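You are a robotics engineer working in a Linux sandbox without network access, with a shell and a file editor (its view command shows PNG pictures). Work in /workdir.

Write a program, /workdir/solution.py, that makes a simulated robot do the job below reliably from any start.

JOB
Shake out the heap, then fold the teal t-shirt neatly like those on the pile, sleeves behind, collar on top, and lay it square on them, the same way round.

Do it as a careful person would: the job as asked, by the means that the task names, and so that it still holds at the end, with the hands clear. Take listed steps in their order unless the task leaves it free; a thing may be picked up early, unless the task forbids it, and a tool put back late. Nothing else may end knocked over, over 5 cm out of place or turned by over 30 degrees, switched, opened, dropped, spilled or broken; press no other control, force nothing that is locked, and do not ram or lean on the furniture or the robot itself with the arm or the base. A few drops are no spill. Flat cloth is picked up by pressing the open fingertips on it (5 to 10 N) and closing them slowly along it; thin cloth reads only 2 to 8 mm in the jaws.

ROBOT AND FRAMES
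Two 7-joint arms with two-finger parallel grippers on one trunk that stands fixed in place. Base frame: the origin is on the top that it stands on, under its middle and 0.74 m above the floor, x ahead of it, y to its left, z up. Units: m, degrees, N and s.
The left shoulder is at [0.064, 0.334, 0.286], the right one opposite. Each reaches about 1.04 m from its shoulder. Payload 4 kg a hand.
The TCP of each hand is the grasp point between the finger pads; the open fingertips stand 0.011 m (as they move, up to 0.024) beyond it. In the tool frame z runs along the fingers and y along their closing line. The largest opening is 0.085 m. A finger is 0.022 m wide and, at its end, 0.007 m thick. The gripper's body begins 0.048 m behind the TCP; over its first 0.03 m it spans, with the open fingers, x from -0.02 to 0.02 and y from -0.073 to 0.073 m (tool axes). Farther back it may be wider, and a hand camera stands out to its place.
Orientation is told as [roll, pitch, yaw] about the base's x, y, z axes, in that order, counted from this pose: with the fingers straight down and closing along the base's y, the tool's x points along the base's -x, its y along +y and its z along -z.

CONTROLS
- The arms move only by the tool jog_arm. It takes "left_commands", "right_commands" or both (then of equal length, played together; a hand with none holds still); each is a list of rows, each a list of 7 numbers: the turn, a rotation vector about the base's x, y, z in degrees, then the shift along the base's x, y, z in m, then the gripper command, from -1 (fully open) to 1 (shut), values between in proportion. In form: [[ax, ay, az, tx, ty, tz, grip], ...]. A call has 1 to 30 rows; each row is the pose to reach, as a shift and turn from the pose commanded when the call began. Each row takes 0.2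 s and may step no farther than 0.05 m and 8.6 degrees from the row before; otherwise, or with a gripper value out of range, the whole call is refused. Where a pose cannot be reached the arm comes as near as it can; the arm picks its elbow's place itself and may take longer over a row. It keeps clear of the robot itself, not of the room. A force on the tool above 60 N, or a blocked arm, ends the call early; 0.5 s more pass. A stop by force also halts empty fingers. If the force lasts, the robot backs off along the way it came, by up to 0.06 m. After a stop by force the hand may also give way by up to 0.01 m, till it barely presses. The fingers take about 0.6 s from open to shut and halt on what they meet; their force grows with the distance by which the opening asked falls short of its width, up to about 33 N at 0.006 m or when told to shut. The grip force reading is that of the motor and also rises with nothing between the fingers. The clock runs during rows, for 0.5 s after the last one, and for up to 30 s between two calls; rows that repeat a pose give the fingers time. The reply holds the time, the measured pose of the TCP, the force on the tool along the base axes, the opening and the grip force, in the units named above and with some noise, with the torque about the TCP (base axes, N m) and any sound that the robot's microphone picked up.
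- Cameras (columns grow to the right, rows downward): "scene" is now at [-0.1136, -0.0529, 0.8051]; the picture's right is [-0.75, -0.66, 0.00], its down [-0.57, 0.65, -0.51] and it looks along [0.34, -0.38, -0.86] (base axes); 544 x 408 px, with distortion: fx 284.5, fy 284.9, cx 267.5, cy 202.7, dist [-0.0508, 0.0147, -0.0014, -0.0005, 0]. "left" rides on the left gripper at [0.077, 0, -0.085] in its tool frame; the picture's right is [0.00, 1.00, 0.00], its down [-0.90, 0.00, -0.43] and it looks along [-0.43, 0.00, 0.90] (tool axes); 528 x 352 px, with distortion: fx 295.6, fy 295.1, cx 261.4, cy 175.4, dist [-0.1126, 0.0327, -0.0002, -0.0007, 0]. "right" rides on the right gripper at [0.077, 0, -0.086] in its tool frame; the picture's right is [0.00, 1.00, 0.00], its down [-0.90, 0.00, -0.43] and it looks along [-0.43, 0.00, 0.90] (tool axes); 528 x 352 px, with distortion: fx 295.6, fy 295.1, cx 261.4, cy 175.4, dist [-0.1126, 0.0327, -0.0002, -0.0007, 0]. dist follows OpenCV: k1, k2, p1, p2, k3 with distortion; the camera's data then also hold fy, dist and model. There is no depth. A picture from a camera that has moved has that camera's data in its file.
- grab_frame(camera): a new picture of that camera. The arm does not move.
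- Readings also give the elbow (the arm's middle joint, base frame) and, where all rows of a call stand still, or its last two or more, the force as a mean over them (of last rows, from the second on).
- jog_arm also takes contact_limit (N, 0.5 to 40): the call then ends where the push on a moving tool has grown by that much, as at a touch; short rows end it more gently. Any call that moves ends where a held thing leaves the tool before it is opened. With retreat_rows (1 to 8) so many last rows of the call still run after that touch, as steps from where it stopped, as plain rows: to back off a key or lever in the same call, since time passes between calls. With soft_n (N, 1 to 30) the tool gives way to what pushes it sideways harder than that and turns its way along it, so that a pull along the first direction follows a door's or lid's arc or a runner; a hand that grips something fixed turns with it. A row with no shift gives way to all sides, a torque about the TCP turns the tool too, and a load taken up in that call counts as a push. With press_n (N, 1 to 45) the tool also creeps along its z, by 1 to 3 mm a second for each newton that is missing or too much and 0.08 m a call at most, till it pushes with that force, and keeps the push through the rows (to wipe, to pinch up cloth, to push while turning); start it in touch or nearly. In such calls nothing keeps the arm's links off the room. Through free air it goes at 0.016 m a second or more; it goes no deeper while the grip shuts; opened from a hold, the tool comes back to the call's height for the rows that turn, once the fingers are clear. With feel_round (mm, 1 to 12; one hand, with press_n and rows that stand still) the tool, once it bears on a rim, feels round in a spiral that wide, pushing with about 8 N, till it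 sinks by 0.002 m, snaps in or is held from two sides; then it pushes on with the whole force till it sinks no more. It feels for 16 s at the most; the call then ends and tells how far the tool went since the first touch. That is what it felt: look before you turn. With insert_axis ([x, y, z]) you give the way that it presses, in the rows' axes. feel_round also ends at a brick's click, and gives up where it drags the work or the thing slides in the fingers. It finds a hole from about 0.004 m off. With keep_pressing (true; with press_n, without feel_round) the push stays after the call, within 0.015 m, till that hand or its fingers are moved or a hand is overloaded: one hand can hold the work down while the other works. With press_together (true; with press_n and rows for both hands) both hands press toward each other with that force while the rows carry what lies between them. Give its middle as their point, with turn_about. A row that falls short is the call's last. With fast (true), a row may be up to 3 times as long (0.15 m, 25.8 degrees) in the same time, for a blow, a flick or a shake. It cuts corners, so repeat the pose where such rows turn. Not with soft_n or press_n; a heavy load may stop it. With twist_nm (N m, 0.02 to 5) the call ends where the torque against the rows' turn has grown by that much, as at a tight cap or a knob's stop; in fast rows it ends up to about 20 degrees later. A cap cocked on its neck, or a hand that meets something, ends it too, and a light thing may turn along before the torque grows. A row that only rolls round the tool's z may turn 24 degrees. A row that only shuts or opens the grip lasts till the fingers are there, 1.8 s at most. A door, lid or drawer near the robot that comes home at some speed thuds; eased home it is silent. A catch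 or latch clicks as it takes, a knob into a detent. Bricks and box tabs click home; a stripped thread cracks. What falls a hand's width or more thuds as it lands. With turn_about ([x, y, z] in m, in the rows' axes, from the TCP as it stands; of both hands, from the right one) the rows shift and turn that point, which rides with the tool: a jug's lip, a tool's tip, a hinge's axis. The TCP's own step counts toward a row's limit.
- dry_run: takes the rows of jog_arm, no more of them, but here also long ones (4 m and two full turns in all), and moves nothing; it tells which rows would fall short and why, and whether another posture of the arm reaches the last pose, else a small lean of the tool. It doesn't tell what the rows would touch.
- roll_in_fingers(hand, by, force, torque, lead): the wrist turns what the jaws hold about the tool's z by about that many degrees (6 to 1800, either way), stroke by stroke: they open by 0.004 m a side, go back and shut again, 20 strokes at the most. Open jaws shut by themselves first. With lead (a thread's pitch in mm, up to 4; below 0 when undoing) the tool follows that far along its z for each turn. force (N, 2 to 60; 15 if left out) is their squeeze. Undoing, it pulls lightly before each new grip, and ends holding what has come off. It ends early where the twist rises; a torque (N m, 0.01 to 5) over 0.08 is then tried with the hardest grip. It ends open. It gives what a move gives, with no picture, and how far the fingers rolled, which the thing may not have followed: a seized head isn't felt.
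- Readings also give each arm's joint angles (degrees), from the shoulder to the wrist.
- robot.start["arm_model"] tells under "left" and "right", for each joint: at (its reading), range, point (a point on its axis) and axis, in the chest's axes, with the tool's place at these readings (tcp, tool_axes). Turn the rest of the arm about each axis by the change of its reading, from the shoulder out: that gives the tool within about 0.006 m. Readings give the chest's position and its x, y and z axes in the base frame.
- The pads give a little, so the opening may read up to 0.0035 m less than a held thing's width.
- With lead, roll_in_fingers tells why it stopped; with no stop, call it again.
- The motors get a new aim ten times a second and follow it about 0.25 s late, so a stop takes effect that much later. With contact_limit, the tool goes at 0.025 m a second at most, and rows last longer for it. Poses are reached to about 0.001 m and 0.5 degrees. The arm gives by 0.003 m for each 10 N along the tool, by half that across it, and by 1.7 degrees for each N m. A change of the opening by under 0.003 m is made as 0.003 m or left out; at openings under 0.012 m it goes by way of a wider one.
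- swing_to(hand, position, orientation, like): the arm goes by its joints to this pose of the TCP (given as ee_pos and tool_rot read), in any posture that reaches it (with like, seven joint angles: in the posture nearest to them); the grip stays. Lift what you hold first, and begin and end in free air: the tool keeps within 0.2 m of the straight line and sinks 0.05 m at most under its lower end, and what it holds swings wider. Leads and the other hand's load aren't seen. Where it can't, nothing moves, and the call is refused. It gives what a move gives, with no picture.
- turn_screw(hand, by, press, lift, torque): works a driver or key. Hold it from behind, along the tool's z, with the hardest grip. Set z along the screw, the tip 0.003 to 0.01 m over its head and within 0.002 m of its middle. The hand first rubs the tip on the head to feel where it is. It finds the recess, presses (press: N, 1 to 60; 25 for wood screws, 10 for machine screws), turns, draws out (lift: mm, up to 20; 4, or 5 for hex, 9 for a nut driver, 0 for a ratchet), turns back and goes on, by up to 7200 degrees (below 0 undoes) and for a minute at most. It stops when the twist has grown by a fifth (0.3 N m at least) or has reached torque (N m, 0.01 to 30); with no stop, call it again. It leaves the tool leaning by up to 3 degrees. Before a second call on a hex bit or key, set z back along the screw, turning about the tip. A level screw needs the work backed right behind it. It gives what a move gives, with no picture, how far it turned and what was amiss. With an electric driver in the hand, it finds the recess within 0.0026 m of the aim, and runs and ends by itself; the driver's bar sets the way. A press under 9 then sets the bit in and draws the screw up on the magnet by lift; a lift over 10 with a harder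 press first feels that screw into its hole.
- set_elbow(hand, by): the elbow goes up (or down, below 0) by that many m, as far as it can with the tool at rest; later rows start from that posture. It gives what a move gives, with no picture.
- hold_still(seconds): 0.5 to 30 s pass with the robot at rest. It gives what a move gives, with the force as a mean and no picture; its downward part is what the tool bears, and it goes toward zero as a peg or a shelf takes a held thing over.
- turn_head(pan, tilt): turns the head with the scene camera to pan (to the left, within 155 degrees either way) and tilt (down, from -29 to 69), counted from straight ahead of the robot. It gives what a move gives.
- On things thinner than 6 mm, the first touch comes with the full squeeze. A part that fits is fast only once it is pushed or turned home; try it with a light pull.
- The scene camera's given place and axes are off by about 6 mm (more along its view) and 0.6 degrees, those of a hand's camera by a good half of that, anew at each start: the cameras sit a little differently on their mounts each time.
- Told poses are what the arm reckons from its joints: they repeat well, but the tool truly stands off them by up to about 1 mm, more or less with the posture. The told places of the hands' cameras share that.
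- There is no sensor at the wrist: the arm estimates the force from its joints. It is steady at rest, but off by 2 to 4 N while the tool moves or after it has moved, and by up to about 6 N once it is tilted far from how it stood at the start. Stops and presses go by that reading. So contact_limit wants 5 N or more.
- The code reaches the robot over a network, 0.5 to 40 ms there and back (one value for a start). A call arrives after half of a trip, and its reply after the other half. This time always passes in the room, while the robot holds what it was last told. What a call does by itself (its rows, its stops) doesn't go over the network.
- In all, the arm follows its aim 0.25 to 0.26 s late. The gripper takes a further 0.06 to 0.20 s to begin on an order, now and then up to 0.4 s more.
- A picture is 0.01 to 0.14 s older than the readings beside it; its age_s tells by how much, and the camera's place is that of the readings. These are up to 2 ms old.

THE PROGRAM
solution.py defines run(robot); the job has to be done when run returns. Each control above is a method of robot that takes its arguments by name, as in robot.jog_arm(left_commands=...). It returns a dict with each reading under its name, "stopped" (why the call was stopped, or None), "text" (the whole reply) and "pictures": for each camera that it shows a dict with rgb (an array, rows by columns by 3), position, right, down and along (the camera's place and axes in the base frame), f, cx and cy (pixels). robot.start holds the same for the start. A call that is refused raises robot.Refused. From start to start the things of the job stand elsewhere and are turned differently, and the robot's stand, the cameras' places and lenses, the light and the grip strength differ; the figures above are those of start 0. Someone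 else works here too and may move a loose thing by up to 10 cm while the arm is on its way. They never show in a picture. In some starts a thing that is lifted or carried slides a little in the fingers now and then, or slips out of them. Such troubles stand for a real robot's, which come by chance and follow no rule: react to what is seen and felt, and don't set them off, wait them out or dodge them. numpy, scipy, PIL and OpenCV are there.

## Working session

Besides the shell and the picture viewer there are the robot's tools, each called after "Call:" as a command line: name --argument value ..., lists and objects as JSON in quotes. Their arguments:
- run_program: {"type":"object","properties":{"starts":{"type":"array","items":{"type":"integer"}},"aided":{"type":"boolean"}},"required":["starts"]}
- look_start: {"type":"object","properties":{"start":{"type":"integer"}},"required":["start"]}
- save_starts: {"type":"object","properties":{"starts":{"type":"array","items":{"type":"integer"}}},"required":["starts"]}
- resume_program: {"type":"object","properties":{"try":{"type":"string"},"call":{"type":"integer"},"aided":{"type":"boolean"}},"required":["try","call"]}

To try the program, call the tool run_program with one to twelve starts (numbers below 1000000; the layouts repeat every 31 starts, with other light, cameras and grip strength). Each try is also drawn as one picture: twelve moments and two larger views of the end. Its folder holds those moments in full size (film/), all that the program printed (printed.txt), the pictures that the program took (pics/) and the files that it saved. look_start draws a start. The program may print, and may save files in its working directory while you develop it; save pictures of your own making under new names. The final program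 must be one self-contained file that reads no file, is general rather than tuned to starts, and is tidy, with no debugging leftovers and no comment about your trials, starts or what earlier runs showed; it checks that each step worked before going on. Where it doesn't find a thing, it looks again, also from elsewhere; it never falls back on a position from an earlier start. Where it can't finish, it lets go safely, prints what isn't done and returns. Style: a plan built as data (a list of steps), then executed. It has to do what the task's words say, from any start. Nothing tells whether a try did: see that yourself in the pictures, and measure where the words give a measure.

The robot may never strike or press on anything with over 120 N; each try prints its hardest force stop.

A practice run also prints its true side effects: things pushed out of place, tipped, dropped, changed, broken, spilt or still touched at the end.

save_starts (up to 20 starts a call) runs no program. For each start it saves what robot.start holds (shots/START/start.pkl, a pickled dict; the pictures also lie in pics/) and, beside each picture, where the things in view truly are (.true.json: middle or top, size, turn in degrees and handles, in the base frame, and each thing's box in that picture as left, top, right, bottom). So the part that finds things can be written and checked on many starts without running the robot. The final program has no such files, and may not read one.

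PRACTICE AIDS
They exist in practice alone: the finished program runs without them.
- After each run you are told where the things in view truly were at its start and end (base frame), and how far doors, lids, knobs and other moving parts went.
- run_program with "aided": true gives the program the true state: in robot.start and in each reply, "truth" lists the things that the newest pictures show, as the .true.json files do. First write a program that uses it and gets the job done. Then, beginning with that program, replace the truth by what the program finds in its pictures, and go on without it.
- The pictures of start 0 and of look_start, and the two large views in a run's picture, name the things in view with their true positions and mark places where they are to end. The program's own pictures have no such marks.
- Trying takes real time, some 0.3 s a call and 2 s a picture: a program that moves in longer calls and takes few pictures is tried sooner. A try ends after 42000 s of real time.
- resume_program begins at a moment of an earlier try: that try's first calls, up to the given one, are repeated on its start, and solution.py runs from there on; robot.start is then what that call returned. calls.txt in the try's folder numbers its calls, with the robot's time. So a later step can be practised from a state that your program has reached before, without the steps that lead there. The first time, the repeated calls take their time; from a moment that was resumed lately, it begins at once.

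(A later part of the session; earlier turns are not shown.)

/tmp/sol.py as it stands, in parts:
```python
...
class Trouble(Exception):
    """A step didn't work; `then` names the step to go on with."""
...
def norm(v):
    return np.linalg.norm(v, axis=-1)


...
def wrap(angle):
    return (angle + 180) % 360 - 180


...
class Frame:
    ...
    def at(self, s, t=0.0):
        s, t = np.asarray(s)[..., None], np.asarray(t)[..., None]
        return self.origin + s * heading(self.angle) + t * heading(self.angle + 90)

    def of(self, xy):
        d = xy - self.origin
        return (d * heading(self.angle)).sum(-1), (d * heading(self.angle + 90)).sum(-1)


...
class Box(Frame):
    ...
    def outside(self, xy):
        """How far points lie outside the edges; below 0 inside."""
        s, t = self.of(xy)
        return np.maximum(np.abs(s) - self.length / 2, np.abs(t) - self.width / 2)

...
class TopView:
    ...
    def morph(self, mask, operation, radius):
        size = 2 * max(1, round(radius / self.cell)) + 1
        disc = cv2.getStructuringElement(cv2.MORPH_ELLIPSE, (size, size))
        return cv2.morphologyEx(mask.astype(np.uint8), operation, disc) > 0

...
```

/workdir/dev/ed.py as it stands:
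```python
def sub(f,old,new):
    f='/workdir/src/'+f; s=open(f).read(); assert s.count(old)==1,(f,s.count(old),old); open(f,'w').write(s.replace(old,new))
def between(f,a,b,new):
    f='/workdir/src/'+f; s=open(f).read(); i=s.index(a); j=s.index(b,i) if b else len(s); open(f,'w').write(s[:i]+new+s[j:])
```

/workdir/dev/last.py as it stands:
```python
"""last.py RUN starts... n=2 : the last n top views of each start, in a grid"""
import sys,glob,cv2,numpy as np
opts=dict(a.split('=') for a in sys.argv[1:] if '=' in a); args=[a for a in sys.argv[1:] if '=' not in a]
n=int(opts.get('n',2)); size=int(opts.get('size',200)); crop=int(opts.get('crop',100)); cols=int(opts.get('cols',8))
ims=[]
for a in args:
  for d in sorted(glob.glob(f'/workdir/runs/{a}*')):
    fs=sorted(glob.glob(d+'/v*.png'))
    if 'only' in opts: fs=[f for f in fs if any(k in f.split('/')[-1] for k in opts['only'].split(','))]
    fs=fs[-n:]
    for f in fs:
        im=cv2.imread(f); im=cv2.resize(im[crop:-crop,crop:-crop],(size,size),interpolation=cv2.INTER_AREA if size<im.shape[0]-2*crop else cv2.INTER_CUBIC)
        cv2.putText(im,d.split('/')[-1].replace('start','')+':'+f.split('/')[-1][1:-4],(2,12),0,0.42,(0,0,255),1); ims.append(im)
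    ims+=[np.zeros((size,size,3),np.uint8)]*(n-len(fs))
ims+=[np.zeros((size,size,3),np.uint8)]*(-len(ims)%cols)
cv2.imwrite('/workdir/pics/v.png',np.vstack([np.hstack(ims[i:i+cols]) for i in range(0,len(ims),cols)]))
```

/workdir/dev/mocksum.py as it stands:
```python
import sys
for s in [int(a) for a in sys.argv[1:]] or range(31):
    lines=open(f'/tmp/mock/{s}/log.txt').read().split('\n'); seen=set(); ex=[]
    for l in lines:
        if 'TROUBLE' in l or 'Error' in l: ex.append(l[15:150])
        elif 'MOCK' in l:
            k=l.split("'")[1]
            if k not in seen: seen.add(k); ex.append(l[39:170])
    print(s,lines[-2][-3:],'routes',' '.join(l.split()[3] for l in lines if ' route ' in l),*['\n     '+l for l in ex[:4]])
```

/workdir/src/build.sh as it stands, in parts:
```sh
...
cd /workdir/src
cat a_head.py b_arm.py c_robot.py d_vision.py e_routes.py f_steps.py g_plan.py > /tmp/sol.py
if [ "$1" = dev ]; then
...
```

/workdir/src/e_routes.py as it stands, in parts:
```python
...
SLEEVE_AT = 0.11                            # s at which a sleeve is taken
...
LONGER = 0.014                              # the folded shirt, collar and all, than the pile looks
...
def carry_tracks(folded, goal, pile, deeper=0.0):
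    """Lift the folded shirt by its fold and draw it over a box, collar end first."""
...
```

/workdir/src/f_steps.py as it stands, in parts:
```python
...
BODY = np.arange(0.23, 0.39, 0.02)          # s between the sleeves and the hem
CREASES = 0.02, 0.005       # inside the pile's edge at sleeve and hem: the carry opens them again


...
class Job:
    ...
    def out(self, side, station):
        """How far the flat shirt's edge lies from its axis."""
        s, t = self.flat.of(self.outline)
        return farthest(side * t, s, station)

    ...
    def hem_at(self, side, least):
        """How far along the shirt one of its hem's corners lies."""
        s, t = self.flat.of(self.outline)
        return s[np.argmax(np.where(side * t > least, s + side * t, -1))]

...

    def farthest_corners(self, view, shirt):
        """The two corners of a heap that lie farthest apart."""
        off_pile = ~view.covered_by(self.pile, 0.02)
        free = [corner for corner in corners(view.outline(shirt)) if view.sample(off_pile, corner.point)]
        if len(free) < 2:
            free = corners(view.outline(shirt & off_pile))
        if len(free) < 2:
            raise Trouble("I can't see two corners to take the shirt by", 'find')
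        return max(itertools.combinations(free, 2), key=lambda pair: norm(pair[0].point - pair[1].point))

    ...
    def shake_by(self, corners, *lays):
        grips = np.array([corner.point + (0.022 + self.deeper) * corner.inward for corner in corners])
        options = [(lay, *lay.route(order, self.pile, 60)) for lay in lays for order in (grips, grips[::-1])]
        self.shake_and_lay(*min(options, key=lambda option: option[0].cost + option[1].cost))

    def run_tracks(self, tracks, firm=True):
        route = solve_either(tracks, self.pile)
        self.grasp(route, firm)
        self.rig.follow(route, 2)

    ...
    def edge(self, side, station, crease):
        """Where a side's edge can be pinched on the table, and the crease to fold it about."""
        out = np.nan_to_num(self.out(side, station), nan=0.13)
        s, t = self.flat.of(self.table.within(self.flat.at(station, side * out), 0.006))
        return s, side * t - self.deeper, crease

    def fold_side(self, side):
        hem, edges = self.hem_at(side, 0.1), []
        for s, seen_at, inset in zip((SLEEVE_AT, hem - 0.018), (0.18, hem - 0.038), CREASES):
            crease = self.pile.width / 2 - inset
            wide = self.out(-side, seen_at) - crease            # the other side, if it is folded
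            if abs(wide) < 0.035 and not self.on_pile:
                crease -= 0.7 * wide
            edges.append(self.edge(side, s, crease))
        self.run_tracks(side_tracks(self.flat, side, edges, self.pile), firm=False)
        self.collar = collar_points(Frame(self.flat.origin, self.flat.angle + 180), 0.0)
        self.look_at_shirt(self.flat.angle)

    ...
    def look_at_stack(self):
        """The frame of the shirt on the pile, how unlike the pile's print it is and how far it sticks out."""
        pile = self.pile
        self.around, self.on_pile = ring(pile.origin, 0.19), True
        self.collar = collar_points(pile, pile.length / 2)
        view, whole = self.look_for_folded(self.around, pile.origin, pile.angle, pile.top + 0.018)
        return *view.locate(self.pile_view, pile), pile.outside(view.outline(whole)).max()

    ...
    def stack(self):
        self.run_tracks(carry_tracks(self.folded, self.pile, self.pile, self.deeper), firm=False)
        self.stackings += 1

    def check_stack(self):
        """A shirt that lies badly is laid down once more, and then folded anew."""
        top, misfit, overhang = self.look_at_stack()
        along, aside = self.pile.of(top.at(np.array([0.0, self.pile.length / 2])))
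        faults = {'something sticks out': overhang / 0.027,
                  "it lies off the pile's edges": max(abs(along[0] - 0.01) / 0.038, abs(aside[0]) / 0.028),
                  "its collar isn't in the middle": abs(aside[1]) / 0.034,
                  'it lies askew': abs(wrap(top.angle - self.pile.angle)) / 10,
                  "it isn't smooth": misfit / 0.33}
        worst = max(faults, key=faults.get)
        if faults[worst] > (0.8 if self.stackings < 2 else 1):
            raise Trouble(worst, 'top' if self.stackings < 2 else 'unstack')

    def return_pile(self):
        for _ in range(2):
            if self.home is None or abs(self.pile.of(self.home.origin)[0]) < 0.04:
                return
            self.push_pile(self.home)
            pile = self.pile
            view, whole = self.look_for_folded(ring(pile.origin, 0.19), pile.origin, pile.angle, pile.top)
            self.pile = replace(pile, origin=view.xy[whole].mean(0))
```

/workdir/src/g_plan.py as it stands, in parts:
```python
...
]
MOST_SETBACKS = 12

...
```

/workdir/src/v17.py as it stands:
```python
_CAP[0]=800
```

```bash
cd /workdir; diff old/ctx14/e_routes.py old/ctx15/e_routes.py | head -90; diff old/ctx13/e_routes.py old/ctx14/e_routes.py | head -60
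```

```text
67c67
< def clear_of_shoulders(hold, room=0.36):
---
> def clear_of_shoulders(hold, room=0.335):
138,141c138,142
<     def from_collar(self):
<         """The lay that puts the shirt in the same place, held by its collar instead of its hem."""
<         frame = Frame(self.frame.at(self.run), self.frame.angle + 180)
<         return Lay(frame, not self.forward, self.drop - 0.01, self.run - 0.03, COLLAR_HOLD, np.inf, self.low)
---
>     def from_collar(self, shift):
>         """The lay that puts the shirt so much farther on, held by its collar instead of its hem."""
>         frame = Frame(self.frame.at(self.run + shift), self.frame.angle + 180)
>         return Lay(frame, not self.forward, self.drop - 0.01, self.run - 0.03, COLLAR_HOLD, np.inf,
>                    self.low, self.cost + 150 * shift)
186,187c187,197
< def carry_tracks(folded, pile, deeper=0.0):
<     """Lift the folded shirt by its fold and draw it over the pile, collar end first."""
---
> def like(pile, frame):
>     """The box of a shirt that is folded like those on the pile."""
>     return Box(frame.origin, frame.angle, pile.length + LONGER, pile.width)
> 
> 
> def folded_place(pile, flat):
>     return like(pile, Frame(flat.at(FOLDED_AT), flat.angle))
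> 
> 
> def carry_tracks(folded, goal, pile, deeper=0.0):
>     """Lift the folded shirt by its fold and draw it over a box, collar end first."""
190c200
<     first, last = length / 2 + 0.015, inset + 0.009 - length / 2
---
>     first, last = length / 2 + 0.008, inset + 0.009 - length / 2
193c203
<     across = blend(holds[-1], [*pile.at(first), top, pile.angle, apart])
---
>     across = blend(holds[-1], [*goal.at(first), top - 0.012, goal.angle, apart])
195,197c205,207
<     for s, z in ((first - 0.02, length - 0.01), (0.005, 0.64 * length), (last + 0.03, 0.08), (last, 0.042)):
<         holds.append([*pile.at(s), pile.top + z, holds[-1][3], apart])
<     tracks, back = [], -heading(pile.angle)
---
>     for s, z in ((first - 0.018, length - 0.01), (0.002, 0.64 * length), (last + 0.03, 0.08), (last, 0.042)):
>         holds.append([*goal.at(s), goal.top + z, holds[-1][3], apart])
>     tracks, back = [], -heading(goal.angle)
200,201c210,211
<         for key, share, splay in zip(track[-5:], (0, 0, 0.4, 0.8, 1), (1, 1, 1, 0.5, 0)):
<             key.lean = share * CARRY_LEAN * back + splay * CARRY_SPLAY * side * heading(pile.angle + 90)
---
>         for key, splay in zip(track[-5:], (1, 1, 1, 0.5, 0)):
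>             key.lean = CARRY_LEAN * back + splay * CARRY_SPLAY * side * heading(goal.angle + 90)
289c299
<         landing = [track[-8:] for track in carry_tracks(place, place)]
---
>         landing = [track[-8:] for track in carry_tracks(like(pile, place), place, place)]
322,323c332
<             folded = replace(pile, origin=flat.at(FOLDED_AT), angle=flat.angle)
<             later.append((carry_tracks(folded, place), place))
---
>             later.append((carry_tracks(folded_place(pile, flat), place, place), place))
361,362c370,374
< def plan_shaken_lay(table, pile, flat_lays):
<     """Where to lay the shaken shirt so that its hem can be taken, whichever side is up."""
---
> def plan_shaken_lay(table, pile, flat_lays, front_near=True):
>     """Where to lay the shaken shirt so that its hem can be taken, whichever side is up.
> 
>     If room is short, it only has to do for the given way round that the shirt hangs.
>     """
379c391,392
<         cost, faces = solve(lay.lay_keys(pile), pile).cost, [lay.forward] if cramped else [False, True]
---
>         cost = solve(lay.lay_keys(pile), pile).cost
>         faces = [lay.forward == front_near] if cramped else [False, True]
14,15c14,15
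< COLLAR_BEYOND = 0.05                        # how far the collar is carried past the hem
< FOLD_INSIDE = 0.007                         # from the pile's edge to a fold that is made on it
---
> LONGER = 0.014                              # the folded shirt, collar and all, than the pile looks
> FOLD_TAKES = 0.025                          # of the length of its upper half
38,39c38,39
<     return [Key(lifted(xy + slide, z), yaw, gap, freedom='pinch', slack=slack, slide=np.array(slide))
<             for z in (max(HOVER, low + 0.12), low)]
---
>     return [Key(point, yaw, gap, freedom='pinch', slack=slack, slide=np.array(slide))
>             for point in (lifted(xy + slide, max(HOVER, low + 0.12)), lifted(xy, low))]
82c82,83
<     way, keys = goal + TIP_HEIGHT * UP - first.point, []
---
>     start, keys = first.point + lifted(first.slide, 0.0), []
>     way = goal + TIP_HEIGHT * UP - start
85c86
<         point = first.point + way * [share, share, np.sqrt(share)] + up * rise * UP
---
>         point = start + way * [share, share, np.sqrt(share)] + up * rise * UP
136a138,142
>     def from_collar(self):
>         """The lay that puts the shirt in the same place, held by its collar instead of its hem."""
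>         frame = Frame(self.frame.at(self.run), self.frame.angle + 180)
>         return Lay(frame, not self.forward, self.drop - 0.01, self.run - 0.03, COLLAR_HOLD, np.inf, self.low)
> 
151c157
<         way = max(flap + np.hypot(flap, step) + gap / 2, out - crease)
---
>         way = max(2 * flap + gap / 2, out - crease)
152a159
>         level = np.interp(pile.outside(goal), (0.01, 0.08), (step, 0))
154c161
<         tracks.append(keys + arch_keys(keys[-1], lifted(goal, step + 0.015), min(0.05, 0.7 * way), 35))
---
>         tracks.append(keys + arch_keys(keys[-1], lifted(goal, level + 0.015), min(0.05, 0.7 * way), 35))
158c165
< def half_tracks(flat, shoulders, hem, pile):
---
> def half_tracks(flat, shoulders, pile):
167c174
<         goal, rise = flat.at(hem + COLLAR_BEYOND - grip, t), 0.09
---
>         goal, rise = flat.at(2 * (pile.length + LONGER + FOLD_TAKES) - grip, t), 0.09
169c176
<             free = pile.length + 0.006 - grip - PINCH_GAP / 2
---
>             free = pile.length + LONGER - grip - 0.004
174c181
<             goal, rise = pile.at(free + FOLD_INSIDE - pile.length / 2, t), 0.03
---
>             goal, rise = pile.at(free + 0.002 - pile.length / 2, t), 0.03
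183c190
<     first, last = pile.length / 2 + 0.015, inset + 0.008 - pile.length / 2
---
>     first, last = length / 2 + 0.015, inset + 0.009 - length / 2
219,220c226,227
< FLAT_GRIPS = mirrored([(0.03, 0.07), (0.11, 0.215), (0.4, 0.15), (0.43, 0.07)]) + [NECK_AT, 0]
< FOLDED_AT = 0.36                            # s of the middle of the folded shirt
```

```bash
cd /workdir; python3 dev/last.py 027_start311 027_start312 027_start313 027_start314 027_start316 027_start321 027_start326 027_start328 027_start331 027_start336 028_start344 028_start359 029_start374 029_start375 029_start388 n=30 only=top,check size=230 crop=110 cols=6 >/dev/null; cat > /tmp/a.py <<'E'
import glob,cv2,numpy as np
ims=[]
for r in '027_start311 027_start312 027_start313 027_start314 027_start316 027_start321 027_start326 027_start328 027_start331 027_start336 028_start344 028_start359 029_start374 029_start375 029_start388'.split():
    for k in ('top','check'):
        f=sorted(glob.glob(f'runs/{r}/v*{k}.png'))
        im=cv2.resize(cv2.imread(f[0])[115:-115,115:-115],(250,250),interpolation=cv2.INTER_CUBIC) if f else np.zeros((250,250,3),np.uint8)
        cv2.putText(im,r[-3:]+' L%d '%(int(r[-3:])%31)+k,(2,12),0,0.45,(0,0,255),1); ims.append(im)
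cv2.imwrite('pics/v.png',np.vstack([np.hstack(ims[i:i+6]) for i in range(0,30,6)]))
E
python3 /tmp/a.py
```

```text
(no output)
```

View /workdir/pics/v.png

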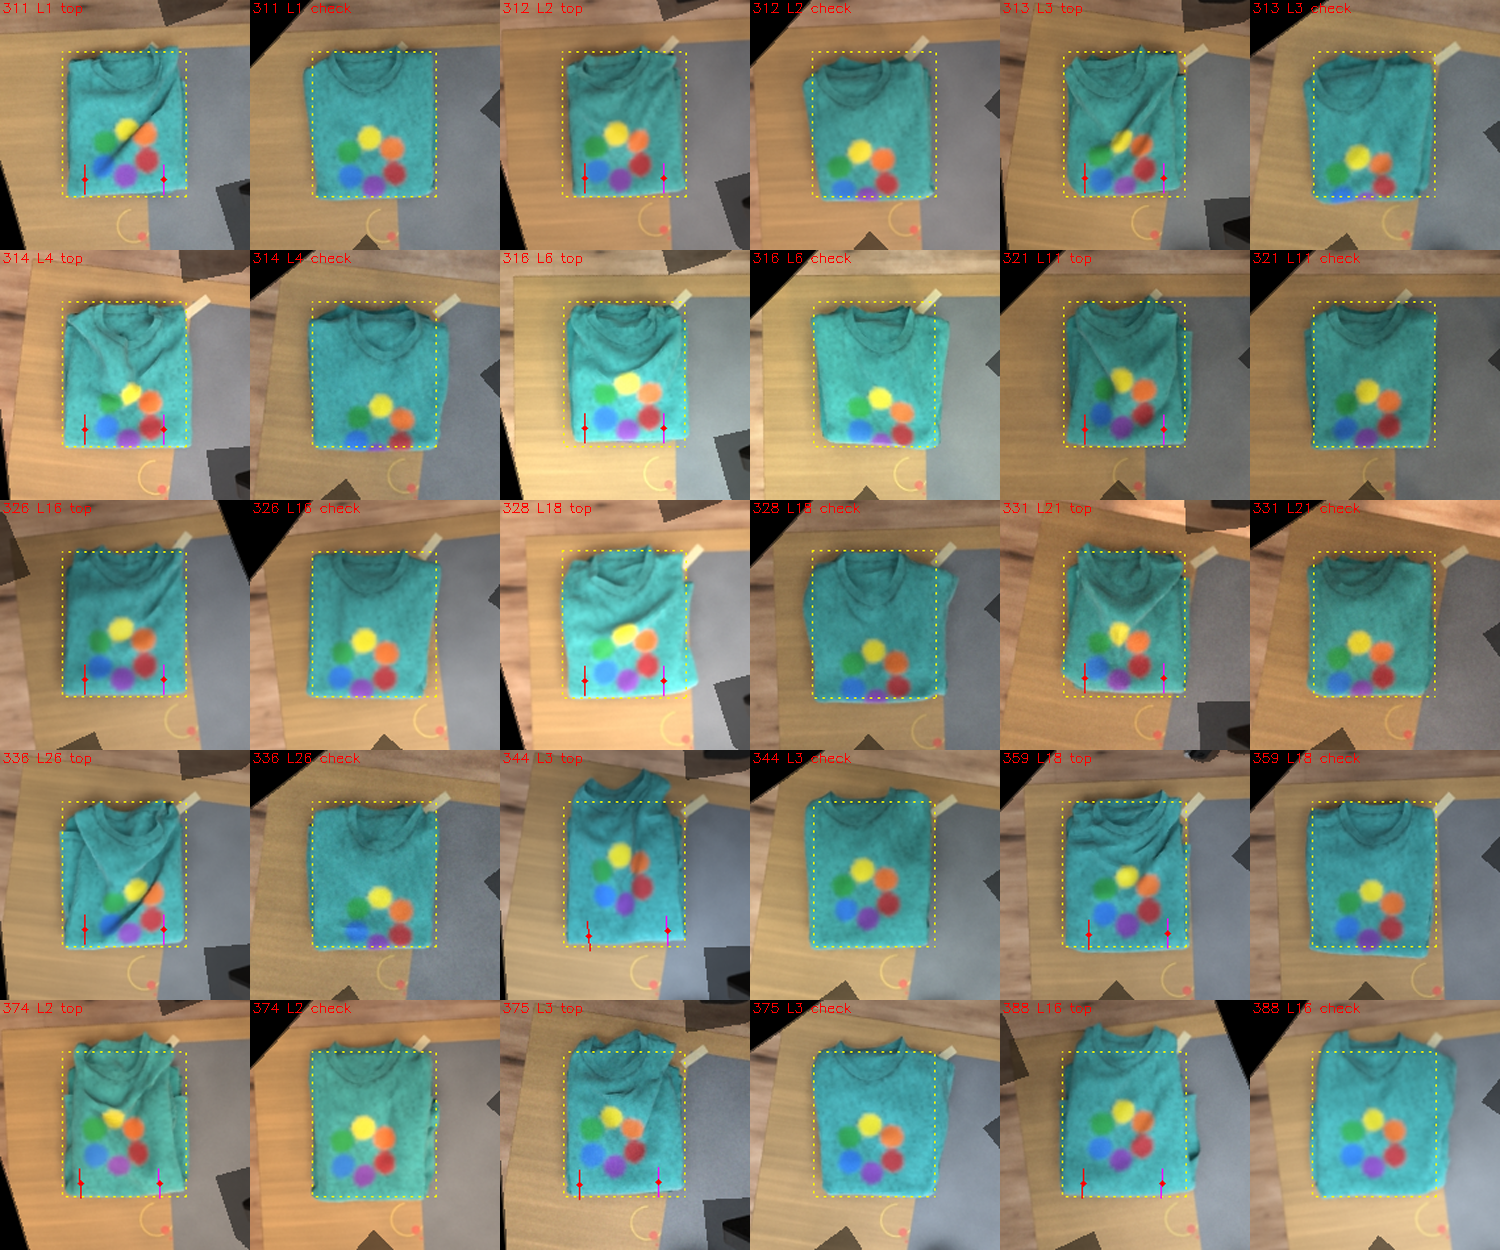

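```bash
cd /workdir/src; cat > /tmp/e.py <<'E'
from ed import *
sub('e_routes.py',"free = pile.length + LONGER - grip - 0.004","free = pile.length - grip - 0.003")
sub('e_routes.py',"pile.at(free + 0.002 - pile.length / 2, t)","pile.at(free + 0.004 - pile.length / 2, t)")
sub('f_steps.py',"CREASES = 0.02, 0.005       # inside the pile's edge at sleeve and hem: the carry opens them again\n",
"HEM_CREASE = 0.005          # inside the pile's edge\nDRIFT = 0.007               # a shirt that is carried round comes down so far to the right\n")
sub('f_steps.py','''    def fold_side(self, side):
        hem, edges = self.hem_at(side, 0.1), []
        for s, seen_at, inset in zip((SLEEVE_AT, hem - 0.018), (0.18, hem - 0.038), CREASES):
''','''    def opening(self, side):
        """By how much a shoulder's crease opens again as the folded shirt hangs.

        A sleeve that lies doubled stays put best, and one that lies on the other at the pile's foot worst.
        """
        if self.on_pile:
            return 0.021 if side > 0 else 0.028
        return np.interp(np.nan_to_num(self.out(side, SLEEVE_AT)), (0.19, 0.225), (0.012, 0.021))

    def fold_side(self, side):
        hem, edges = self.hem_at(side, 0.1), []
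        for s, seen_at, inset in ((SLEEVE_AT, 0.18, self.opening(side)), (hem - 0.018, hem - 0.038, HEM_CREASE)):
''')
sub('f_steps.py','''        self.run_tracks(carry_tracks(self.folded, self.pile, self.pile, self.deeper), firm=False)
''','''        goal = self.pile if self.on_pile else replace(self.pile, origin=self.pile.at(0.0, DRIFT))
        self.run_tracks(carry_tracks(self.folded, goal, self.pile, self.deeper), firm=False)
''')
between('f_steps.py','''        """A shirt that lies badly is laid''',"    def return_pile",'''        """A shirt that is off its place is laid down once more; one that is out of shape is folded anew."""
        top, misfit, overhang = self.look_at_stack()
        along, aside = self.pile.of(top.at(np.array([0.0, self.pile.length / 2])))
        placing = {"it lies off the pile's edges": abs(aside[0]) / 0.028,
                   "its collar isn't in the middle": abs(aside[1]) / 0.034,
                   'it lies askew': abs(wrap(top.angle - self.pile.angle)) / 10}
        faults = {**placing, 'something sticks out': overhang / 0.027, "it isn't smooth": misfit / 0.33,
                  'its fold is in the wrong place': abs(along[0] - 0.01) / 0.038}
        worst = max(faults, key=faults.get)
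        if faults[worst] > 0.8 and max(placing.values()) > 0.5 and self.stackings < 2:
            raise Trouble(worst, 'top')
        if faults[worst] > 1:
            raise Trouble(worst)

''')
sub('f_steps.py','''    def farthest_corners(self, view, shirt):''','''    def off_edge(self, xy):
        """A pinch, moved over the cloth if its fingers would straddle the pile's edge."""
        view = self.view
        free = (view.morph(view.cloth, cv2.MORPH_ERODE, 0.01) & (self.pile.outside(view.xy) > 0.045)
                & (norm(view.xy - xy) < 0.06))
        if -0.01 < self.pile.outside(xy) < 0.045 and free.any():
            return min(view.xy[free], key=lambda spot: norm(spot - xy))
        return xy

    def farthest_corners(self, view, shirt):''')
sub('f_steps.py',"np.array([corner.point + (0.022 + self.deeper) * corner.inward for corner in corners])","np.array([self.off_edge(corner.point + (0.022 + self.deeper) * corner.inward) for corner in corners])")
sub('g_plan.py',"MOST_SETBACKS = 12","MOST_SETBACKS = 15")
E
PYTHONPATH=.:../dev:$PYTHONPATH python3 /tmp/e.py; echo "_CAP[0]=1000" > v17.py; ./build.sh dev v17.py; OMP_NUM_THREADS=1 OPENBLAS_NUM_THREADS=1 timeout 570 python3 t_mock.py 2 28 11 20 >/dev/null; python3 ../dev/mocksum.py 2 28 11 20
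```

```text
2021 ../solution.py
2 END routes 0.0 3.1 7.9 0.7 1.4 11.0 11.6
28 END routes 0.0 13.0 6.1 0.5 0.4 14.0 0.0 15.5 0.0
11 END routes 0.0 9.3 6.4 10.4 0.6 8.3 11.4 13.1 
     OUBLE the hem lies where the hands cannot get at it -> shake l w0.0850 g0 z0.453 F[0.0, 0.0, 0.0] r w0.0850 g0 z0.270 F[0.0, 0.0, 0.0] 
     [4.5, 0.1, 0.0], 4, 5, 'right side', 'span 0.48 bend 26 twist 48 rad 0.48 body 0.010 own 0.394 low 0.058')
20 END routes 0.0 2.5 4.5 13.7 3.8 10.8 13.2
```

Call:
run_program --starts '[404,405,406,407,409,414,419,421,424,429,431,423]'

```text
start 404: the program ran to its end; ended at 361 s after 139 calls; force stops 0; side effects: none; picture: runs/030_start404/film.png
truly, at the start (base frame, m): teal t-shirt middle [0.184, 0.133, 0.031], its own corners (two of the hem, then the upper outer ends) [[0.118, 0.176, 0.001], [0.181, 0.139, 0.002], [0.162, 0.022, 0.001], [0.188, 0.226, 0.001]], the middle of its top edge [0.236, 0.062, 0.005], 20% lying open; folded teal t-shirt middle [0.359, -0.109, 0.031], turned -137.0 degrees; folded teal t-shirt middle [0.35, -0.116, 0.01], turned -140.0 degrees
truly, at the end (base frame, m): teal t-shirt middle [0.345, -0.103, 0.056], its own corners (two of the hem, then the upper outer ends) [[0.408, -0.136, 0.061], [0.353, -0.186, 0.048], [0.37, -0.155, 0.047], [0.343, -0.125, 0.063]], the middle of its top edge [0.428, -0.187, 0.043], 29% lying open

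start 405: the program ran to its end; ended at 350 s after 131 calls; force stops 0; side effects: none; picture: runs/030_start405/film.png
truly, at the start (base frame, m): teal t-shirt middle [0.195, 0.06, 0.031], its own corners (two of the hem, then the upper outer ends) [[0.121, 0.085, 0.001], [0.191, 0.065, 0.002], [0.202, -0.053, 0.001], [0.176, 0.151, 0.001]], the middle of its top edge [0.263, 0.005, 0.005], 21% lying open; folded teal t-shirt middle [0.382, -0.15, 0.031], turned -138.0 degrees; folded teal t-shirt middle [0.372, -0.157, 0.01], turned -140.0 degrees
truly, at the end (base frame, m): teal t-shirt middle [0.373, -0.149, 0.057], its own corners (two of the hem, then the upper outer ends) [[0.432, -0.206, 0.051], [0.418, -0.208, 0.053], [0.353, -0.223, 0.059], [0.383, -0.179, 0.074]], the middle of its top edge [0.452, -0.23, 0.043], 26% lying open; folded teal t-shirt middle [0.382, -0.15, 0.031], turned -138.0 degrees

start 406: the program ran to its end; ended at 803 s after 312 calls; force stops 0; side effects: none; picture: runs/030_start406/film.png
truly, at the start (base frame, m): teal t-shirt middle [0.18, 0.149, 0.031], its own corners (two of the hem, then the upper outer ends) [[0.12, 0.198, 0.001], [0.178, 0.155, 0.002], [0.147, 0.041, 0.001], [0.194, 0.241, 0.001]], the middle of its top edge [0.225, 0.073, 0.005], 20% lying open; folded teal t-shirt middle [0.32, -0.06, 0.031], turned -126.0 degrees; folded teal t-shirt middle [0.32, -0.063, 0.01], turned -129.0 degrees
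truly, at the end (base frame, m): teal t-shirt middle [0.312, -0.042, 0.057], its own corners (two of the hem, then the upper outer ends) [[0.379, -0.069, 0.056], [0.365, -0.099, 0.062], [0.314, -0.065, 0.051], [0.313, -0.083, 0.062]], the middle of its top edge [0.394, -0.096, 0.043], 26% lying open

start 407: the program ran to its end; ended at 360 s after 133 calls; force stops 0; side effects: none; picture: runs/030_start407/film.png
truly, at the start (base frame, m): teal t-shirt middle [0.252, 0.08, 0.031], its own corners (two of the hem, then the upper outer ends) [[0.186, 0.121, 0.001], [0.249, 0.086, 0.002], [0.232, -0.031, 0.001], [0.254, 0.173, 0.001]], the middle of its top edge [0.306, 0.011, 0.005], 21% lying open; folded teal t-shirt middle [0.4, -0.13, 0.031], turned -128.0 degrees; folded teal t-shirt middle [0.399, -0.134, 0.01], turned -131.0 degrees
truly, at the end (base frame, m): teal t-shirt middle [0.395, -0.125, 0.057], its own corners (two of the hem, then the upper outer ends) [[0.469, -0.152, 0.05], [0.442, -0.185, 0.053], [0.427, -0.164, 0.061], [0.416, -0.123, 0.067]], the middle of its top edge [0.473, -0.2, 0.043], 28% lying open

start 409: the program ran to its end; ended at 350 s after 134 calls; force stops 0; side effects: none; picture: runs/030_start409/film.png
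truly, at the start (base frame, m): teal t-shirt middle [0.16, 0.148, 0.031], its own corners (two of the hem, then the upper outer ends) [[0.095, 0.19, 0.001], [0.158, 0.153, 0.002], [0.138, 0.037, 0.001], [0.164, 0.241, 0.001]], the middle of its top edge [0.213, 0.077, 0.005], 21% lying open; folded teal t-shirt middle [0.395, -0.071, 0.031], turned -136.0 degrees; folded teal t-shirt middle [0.388, -0.077, 0.01], turned -138.0 degrees
truly, at the end (base frame, m): teal t-shirt middle [0.394, -0.063, 0.058], its own corners (two of the hem, then the upper outer ends) [[0.458, -0.11, 0.053], [0.425, -0.115, 0.057], [0.408, -0.073, 0.046], [0.42, -0.071, 0.068]], the middle of its top edge [0.47, -0.153, 0.043], 26% lying open

start 414: the program ran to its end; ended at 376 s after 132 calls; force stops 0; side effects: none; picture: runs/030_start414/film.png
truly, at the start (base frame, m): teal t-shirt middle [0.201, 0.138, 0.031], its own corners (two of the hem, then the upper outer ends) [[0.15, 0.197, 0.001], [0.2, 0.144, 0.002], [0.147, 0.038, 0.001], [0.232, 0.225, 0.001]], the middle of its top edge [0.23, 0.055, 0.005], 20% lying open; folded teal t-shirt middle [0.322, -0.145, 0.031], turned -135.0 degrees; folded teal t-shirt middle [0.315, -0.15, 0.01], turned -137.0 degrees
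truly, at the end (base frame, m): teal t-shirt middle [0.315, -0.134, 0.056], its own corners (two of the hem, then the upper outer ends) [[0.383, -0.166, 0.049], [0.358, -0.182, 0.052], [0.298, -0.174, 0.05], [0.33, -0.153, 0.074]], the middle of its top edge [0.398, -0.209, 0.043], 28% lying open; folded teal t-shirt middle [0.322, -0.145, 0.031], turned -134.0 degrees

start 419: the program ran to its end; ended at 922 s after 362 calls; force stops 3, the hardest at 76 N; side effects: none; picture: runs/030_start419/film.png
truly, at the start (base frame, m): teal t-shirt middle [0.142, 0.108, 0.031], its own corners (two of the hem, then the upper outer ends) [[0.086, 0.162, 0.001], [0.141, 0.114, 0.002], [0.099, 0.003, 0.001], [0.164, 0.198, 0.001]], the middle of its top edge [0.179, 0.028, 0.005], 20% lying open; folded teal t-shirt middle [0.372, -0.097, 0.031], turned -142.0 degrees; folded teal t-shirt middle [0.36, -0.106, 0.01], turned -145.0 degrees
truly, at the end (base frame, m): teal t-shirt middle [0.416, -0.108, 0.049], its own corners (two of the hem, then the upper outer ends) [[0.385, -0.031, 0.027], [0.525, -0.164, 0.018], [0.283, -0.165, 0.035], [0.345, -0.165, 0.043]], the middle of its top edge [0.385, -0.001, 0.011], 31% lying open; folded teal t-shirt middle [0.399, -0.157, 0.031], turned -148.0 degrees; folded teal t-shirt middle [0.38, -0.15, 0.01], turned -150.0 degrees
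Giving up, as a move was stopped (stopped in row 5 (right hand): the force on the tool passed its limit at 60 N (the readings are from after the stop); the commanded pose is now the measured one). Not done: shake out the heap; lay the shirt out face down; see that it lies flat; fold one side and its sleeve onto the back; fold the other side onto the back; tuck in what sticks out; fold it in half, collar on top; have the pile within reach of both hands; see that it has the pile's size; lift it by its fold and lay it square on the pile; see that it lies square on the pile; take the hands away

start 421: the program ran to its end; ended at 359 s after 135 calls; force stops 0; side effects: none; picture: runs/030_start421/film.png
truly, at the start (base frame, m): teal t-shirt middle [0.152, 0.143, 0.031], its own corners (two of the hem, then the upper outer ends) [[0.082, 0.178, 0.001], [0.149, 0.148, 0.002], [0.141, 0.03, 0.001], [0.147, 0.235, 0.001]], the middle of its top edge [0.21, 0.077, 0.005], 21% lying open; folded teal t-shirt middle [0.385, -0.098, 0.031], turned -137.0 degrees; folded teal t-shirt middle [0.376, -0.104, 0.01], turned -139.0 degrees
truly, at the end (base frame, m): teal t-shirt middle [0.378, -0.09, 0.057], its own corners (two of the hem, then the upper outer ends) [[0.435, -0.125, 0.052], [0.398, -0.17, 0.052], [0.395, -0.092, 0.05], [0.429, -0.076, 0.059]], the middle of its top edge [0.46, -0.182, 0.043], 26% lying open

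start 424: the program ran to its end; ended at 362 s after 136 calls; force stops 0; side effects: none; picture: runs/030_start424/film.png
truly, at the start (base frame, m): teal t-shirt middle [0.167, 0.1, 0.031], its own corners (two of the hem, then the upper outer ends) [[0.094, 0.129, 0.001], [0.163, 0.105, 0.002], [0.168, -0.013, 0.001], [0.152, 0.192, 0.001]], the middle of its top edge [0.232, 0.041, 0.005], 21% lying open; folded teal t-shirt middle [0.397, -0.119, 0.031], turned -124.0 degrees; folded teal t-shirt middle [0.397, -0.122, 0.01], turned -127.0 degrees
truly, at the end (base frame, m): teal t-shirt middle [0.397, -0.102, 0.053], its own corners (two of the hem, then the upper outer ends) [[0.522, -0.066, 0.008], [0.44, -0.167, 0.044], [0.453, -0.156, 0.043], [0.379, -0.111, 0.067]], the middle of its top edge [0.492, -0.171, 0.043], 31% lying open

start 429: the program ran to its end; ended at 327 s after 129 calls; force stops 0; side effects: none; picture: runs/030_start429/film.png
truly, at the start (base frame, m): teal t-shirt middle [0.157, 0.122, 0.031], its own corners (two of the hem, then the upper outer ends) [[0.12, 0.19, 0.001], [0.157, 0.128, 0.002], [0.084, 0.035, 0.001], [0.205, 0.201, 0.001]], the middle of its top edge [0.168, 0.034, 0.005], 20% lying open; folded teal t-shirt middle [0.349, -0.104, 0.031], turned -127.0 degrees; folded teal t-shirt middle [0.348, -0.108, 0.01], turned -130.0 degrees
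truly, at the end (base frame, m): teal t-shirt middle [0.338, -0.099, 0.053], its own corners (two of the hem, then the upper outer ends) [[0.407, -0.136, 0.055], [0.342, -0.227, 0.022], [0.377, -0.123, 0.059], [0.346, -0.131, 0.065]], the middle of its top edge [0.441, -0.149, 0.043], 31% lying open

start 431: the program ran to its end; ended at 411 s after 143 calls; force stops 0; side effects: none; picture: runs/030_start431/film.png
truly, at the start (base frame, m): teal t-shirt middle [0.52, -0.374, 0.031], its own corners (two of the hem, then the upper outer ends) [[0.541, -0.299, 0.001], [0.524, -0.37, 0.002], [0.407, -0.385, 0.001], [0.61, -0.351, 0.001]], the middle of its top edge [0.467, -0.444, 0.005], 21% lying open; folded teal t-shirt middle [0.286, -0.557, 0.031], turned 138.0 degrees; folded teal t-shirt middle [0.281, -0.553, 0.01], turned 136.0 degrees
truly, at the end (base frame, m): teal t-shirt middle [0.299, -0.55, 0.056], its own corners (two of the hem, then the upper outer ends) [[0.278, -0.604, 0.046], [0.251, -0.576, 0.047], [0.234, -0.581, 0.043], [0.292, -0.584, 0.064]], the middle of its top edge [0.238, -0.658, 0.044], 31% lying open; folded teal t-shirt middle [0.295, -0.561, 0.031], turned 143.0 degrees; folded teal t-shirt middle [0.29, -0.563, 0.01], turned 142.0 degrees

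start 423: the program ran to its end; ended at 388 s after 133 calls; force stops 0; side effects: none; picture: runs/030_start423/film.png
truly, at the start (base frame, m): teal t-shirt middle [0.489, 0.089, 0.031], its own corners (two of the hem, then the upper outer ends) [[0.467, 0.164, 0.001], [0.491, 0.095, 0.002], [0.4, 0.019, 0.001], [0.553, 0.157, 0.001]], the middle of its top edge [0.482, 0.001, 0.005], 20% lying open; folded teal t-shirt middle [0.424, -0.227, 0.031], turned -171.0 degrees; folded teal t-shirt middle [0.422, -0.229, 0.01], turned -173.0 degrees
truly, at the end (base frame, m): teal t-shirt middle [0.414, -0.216, 0.055], its own corners (two of the hem, then the upper outer ends) [[0.471, -0.302, 0.05], [0.39, -0.296, 0.05], [0.431, -0.266, 0.046], [0.367, -0.258, 0.063]], the middle of its top edge [0.44, -0.331, 0.043], 28% lying open; folded teal t-shirt middle [0.424, -0.227, 0.031], turned -171.0 degrees; folded teal t-shirt middle [0.422, -0.229, 0.01], turned -173.0 degrees
```

```bash
cd /workdir; ls; ls runs | tail -15; wc -l src/*.py solution.py
```

```text
dev
old
pics
runs
shots
solution.py
src
start0
029_start400
029_start401
029_start402
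030_start404
030_start405
030_start406
030_start407
030_start409
030_start414
030_start419
030_start421
030_start423
030_start424
030_start429
030_start431
    95 src/a_head.py
   224 src/b_arm.py
   277 src/c_robot.py
   271 src/d_vision.py
   409 src/e_routes.py
   526 src/f_steps.py
    71 src/g_plan.py
    14 src/t_lib.py
   125 src/t_mock.py
    15 src/t_plan.py
    21 src/t_state.py
     0 src/v0.py
    38 src/v1.py
     8 src/v10.py
    26 src/v11.py
     4 src/v12.py
     1 src/v13.py
     1 src/v14.py
     1 src/v15.py
     3 src/v16.py
     1 src/v17.py
     9 src/v2.py
    16 src/v3.py
     8 src/v4.py
    13 src/v5.py
    17 src/v6.py
    10 src/v7.py
    12 src/v8.py
    19 src/v9.py
   147 src/z_dev.py
  2021 solution.py
  4403 total
```

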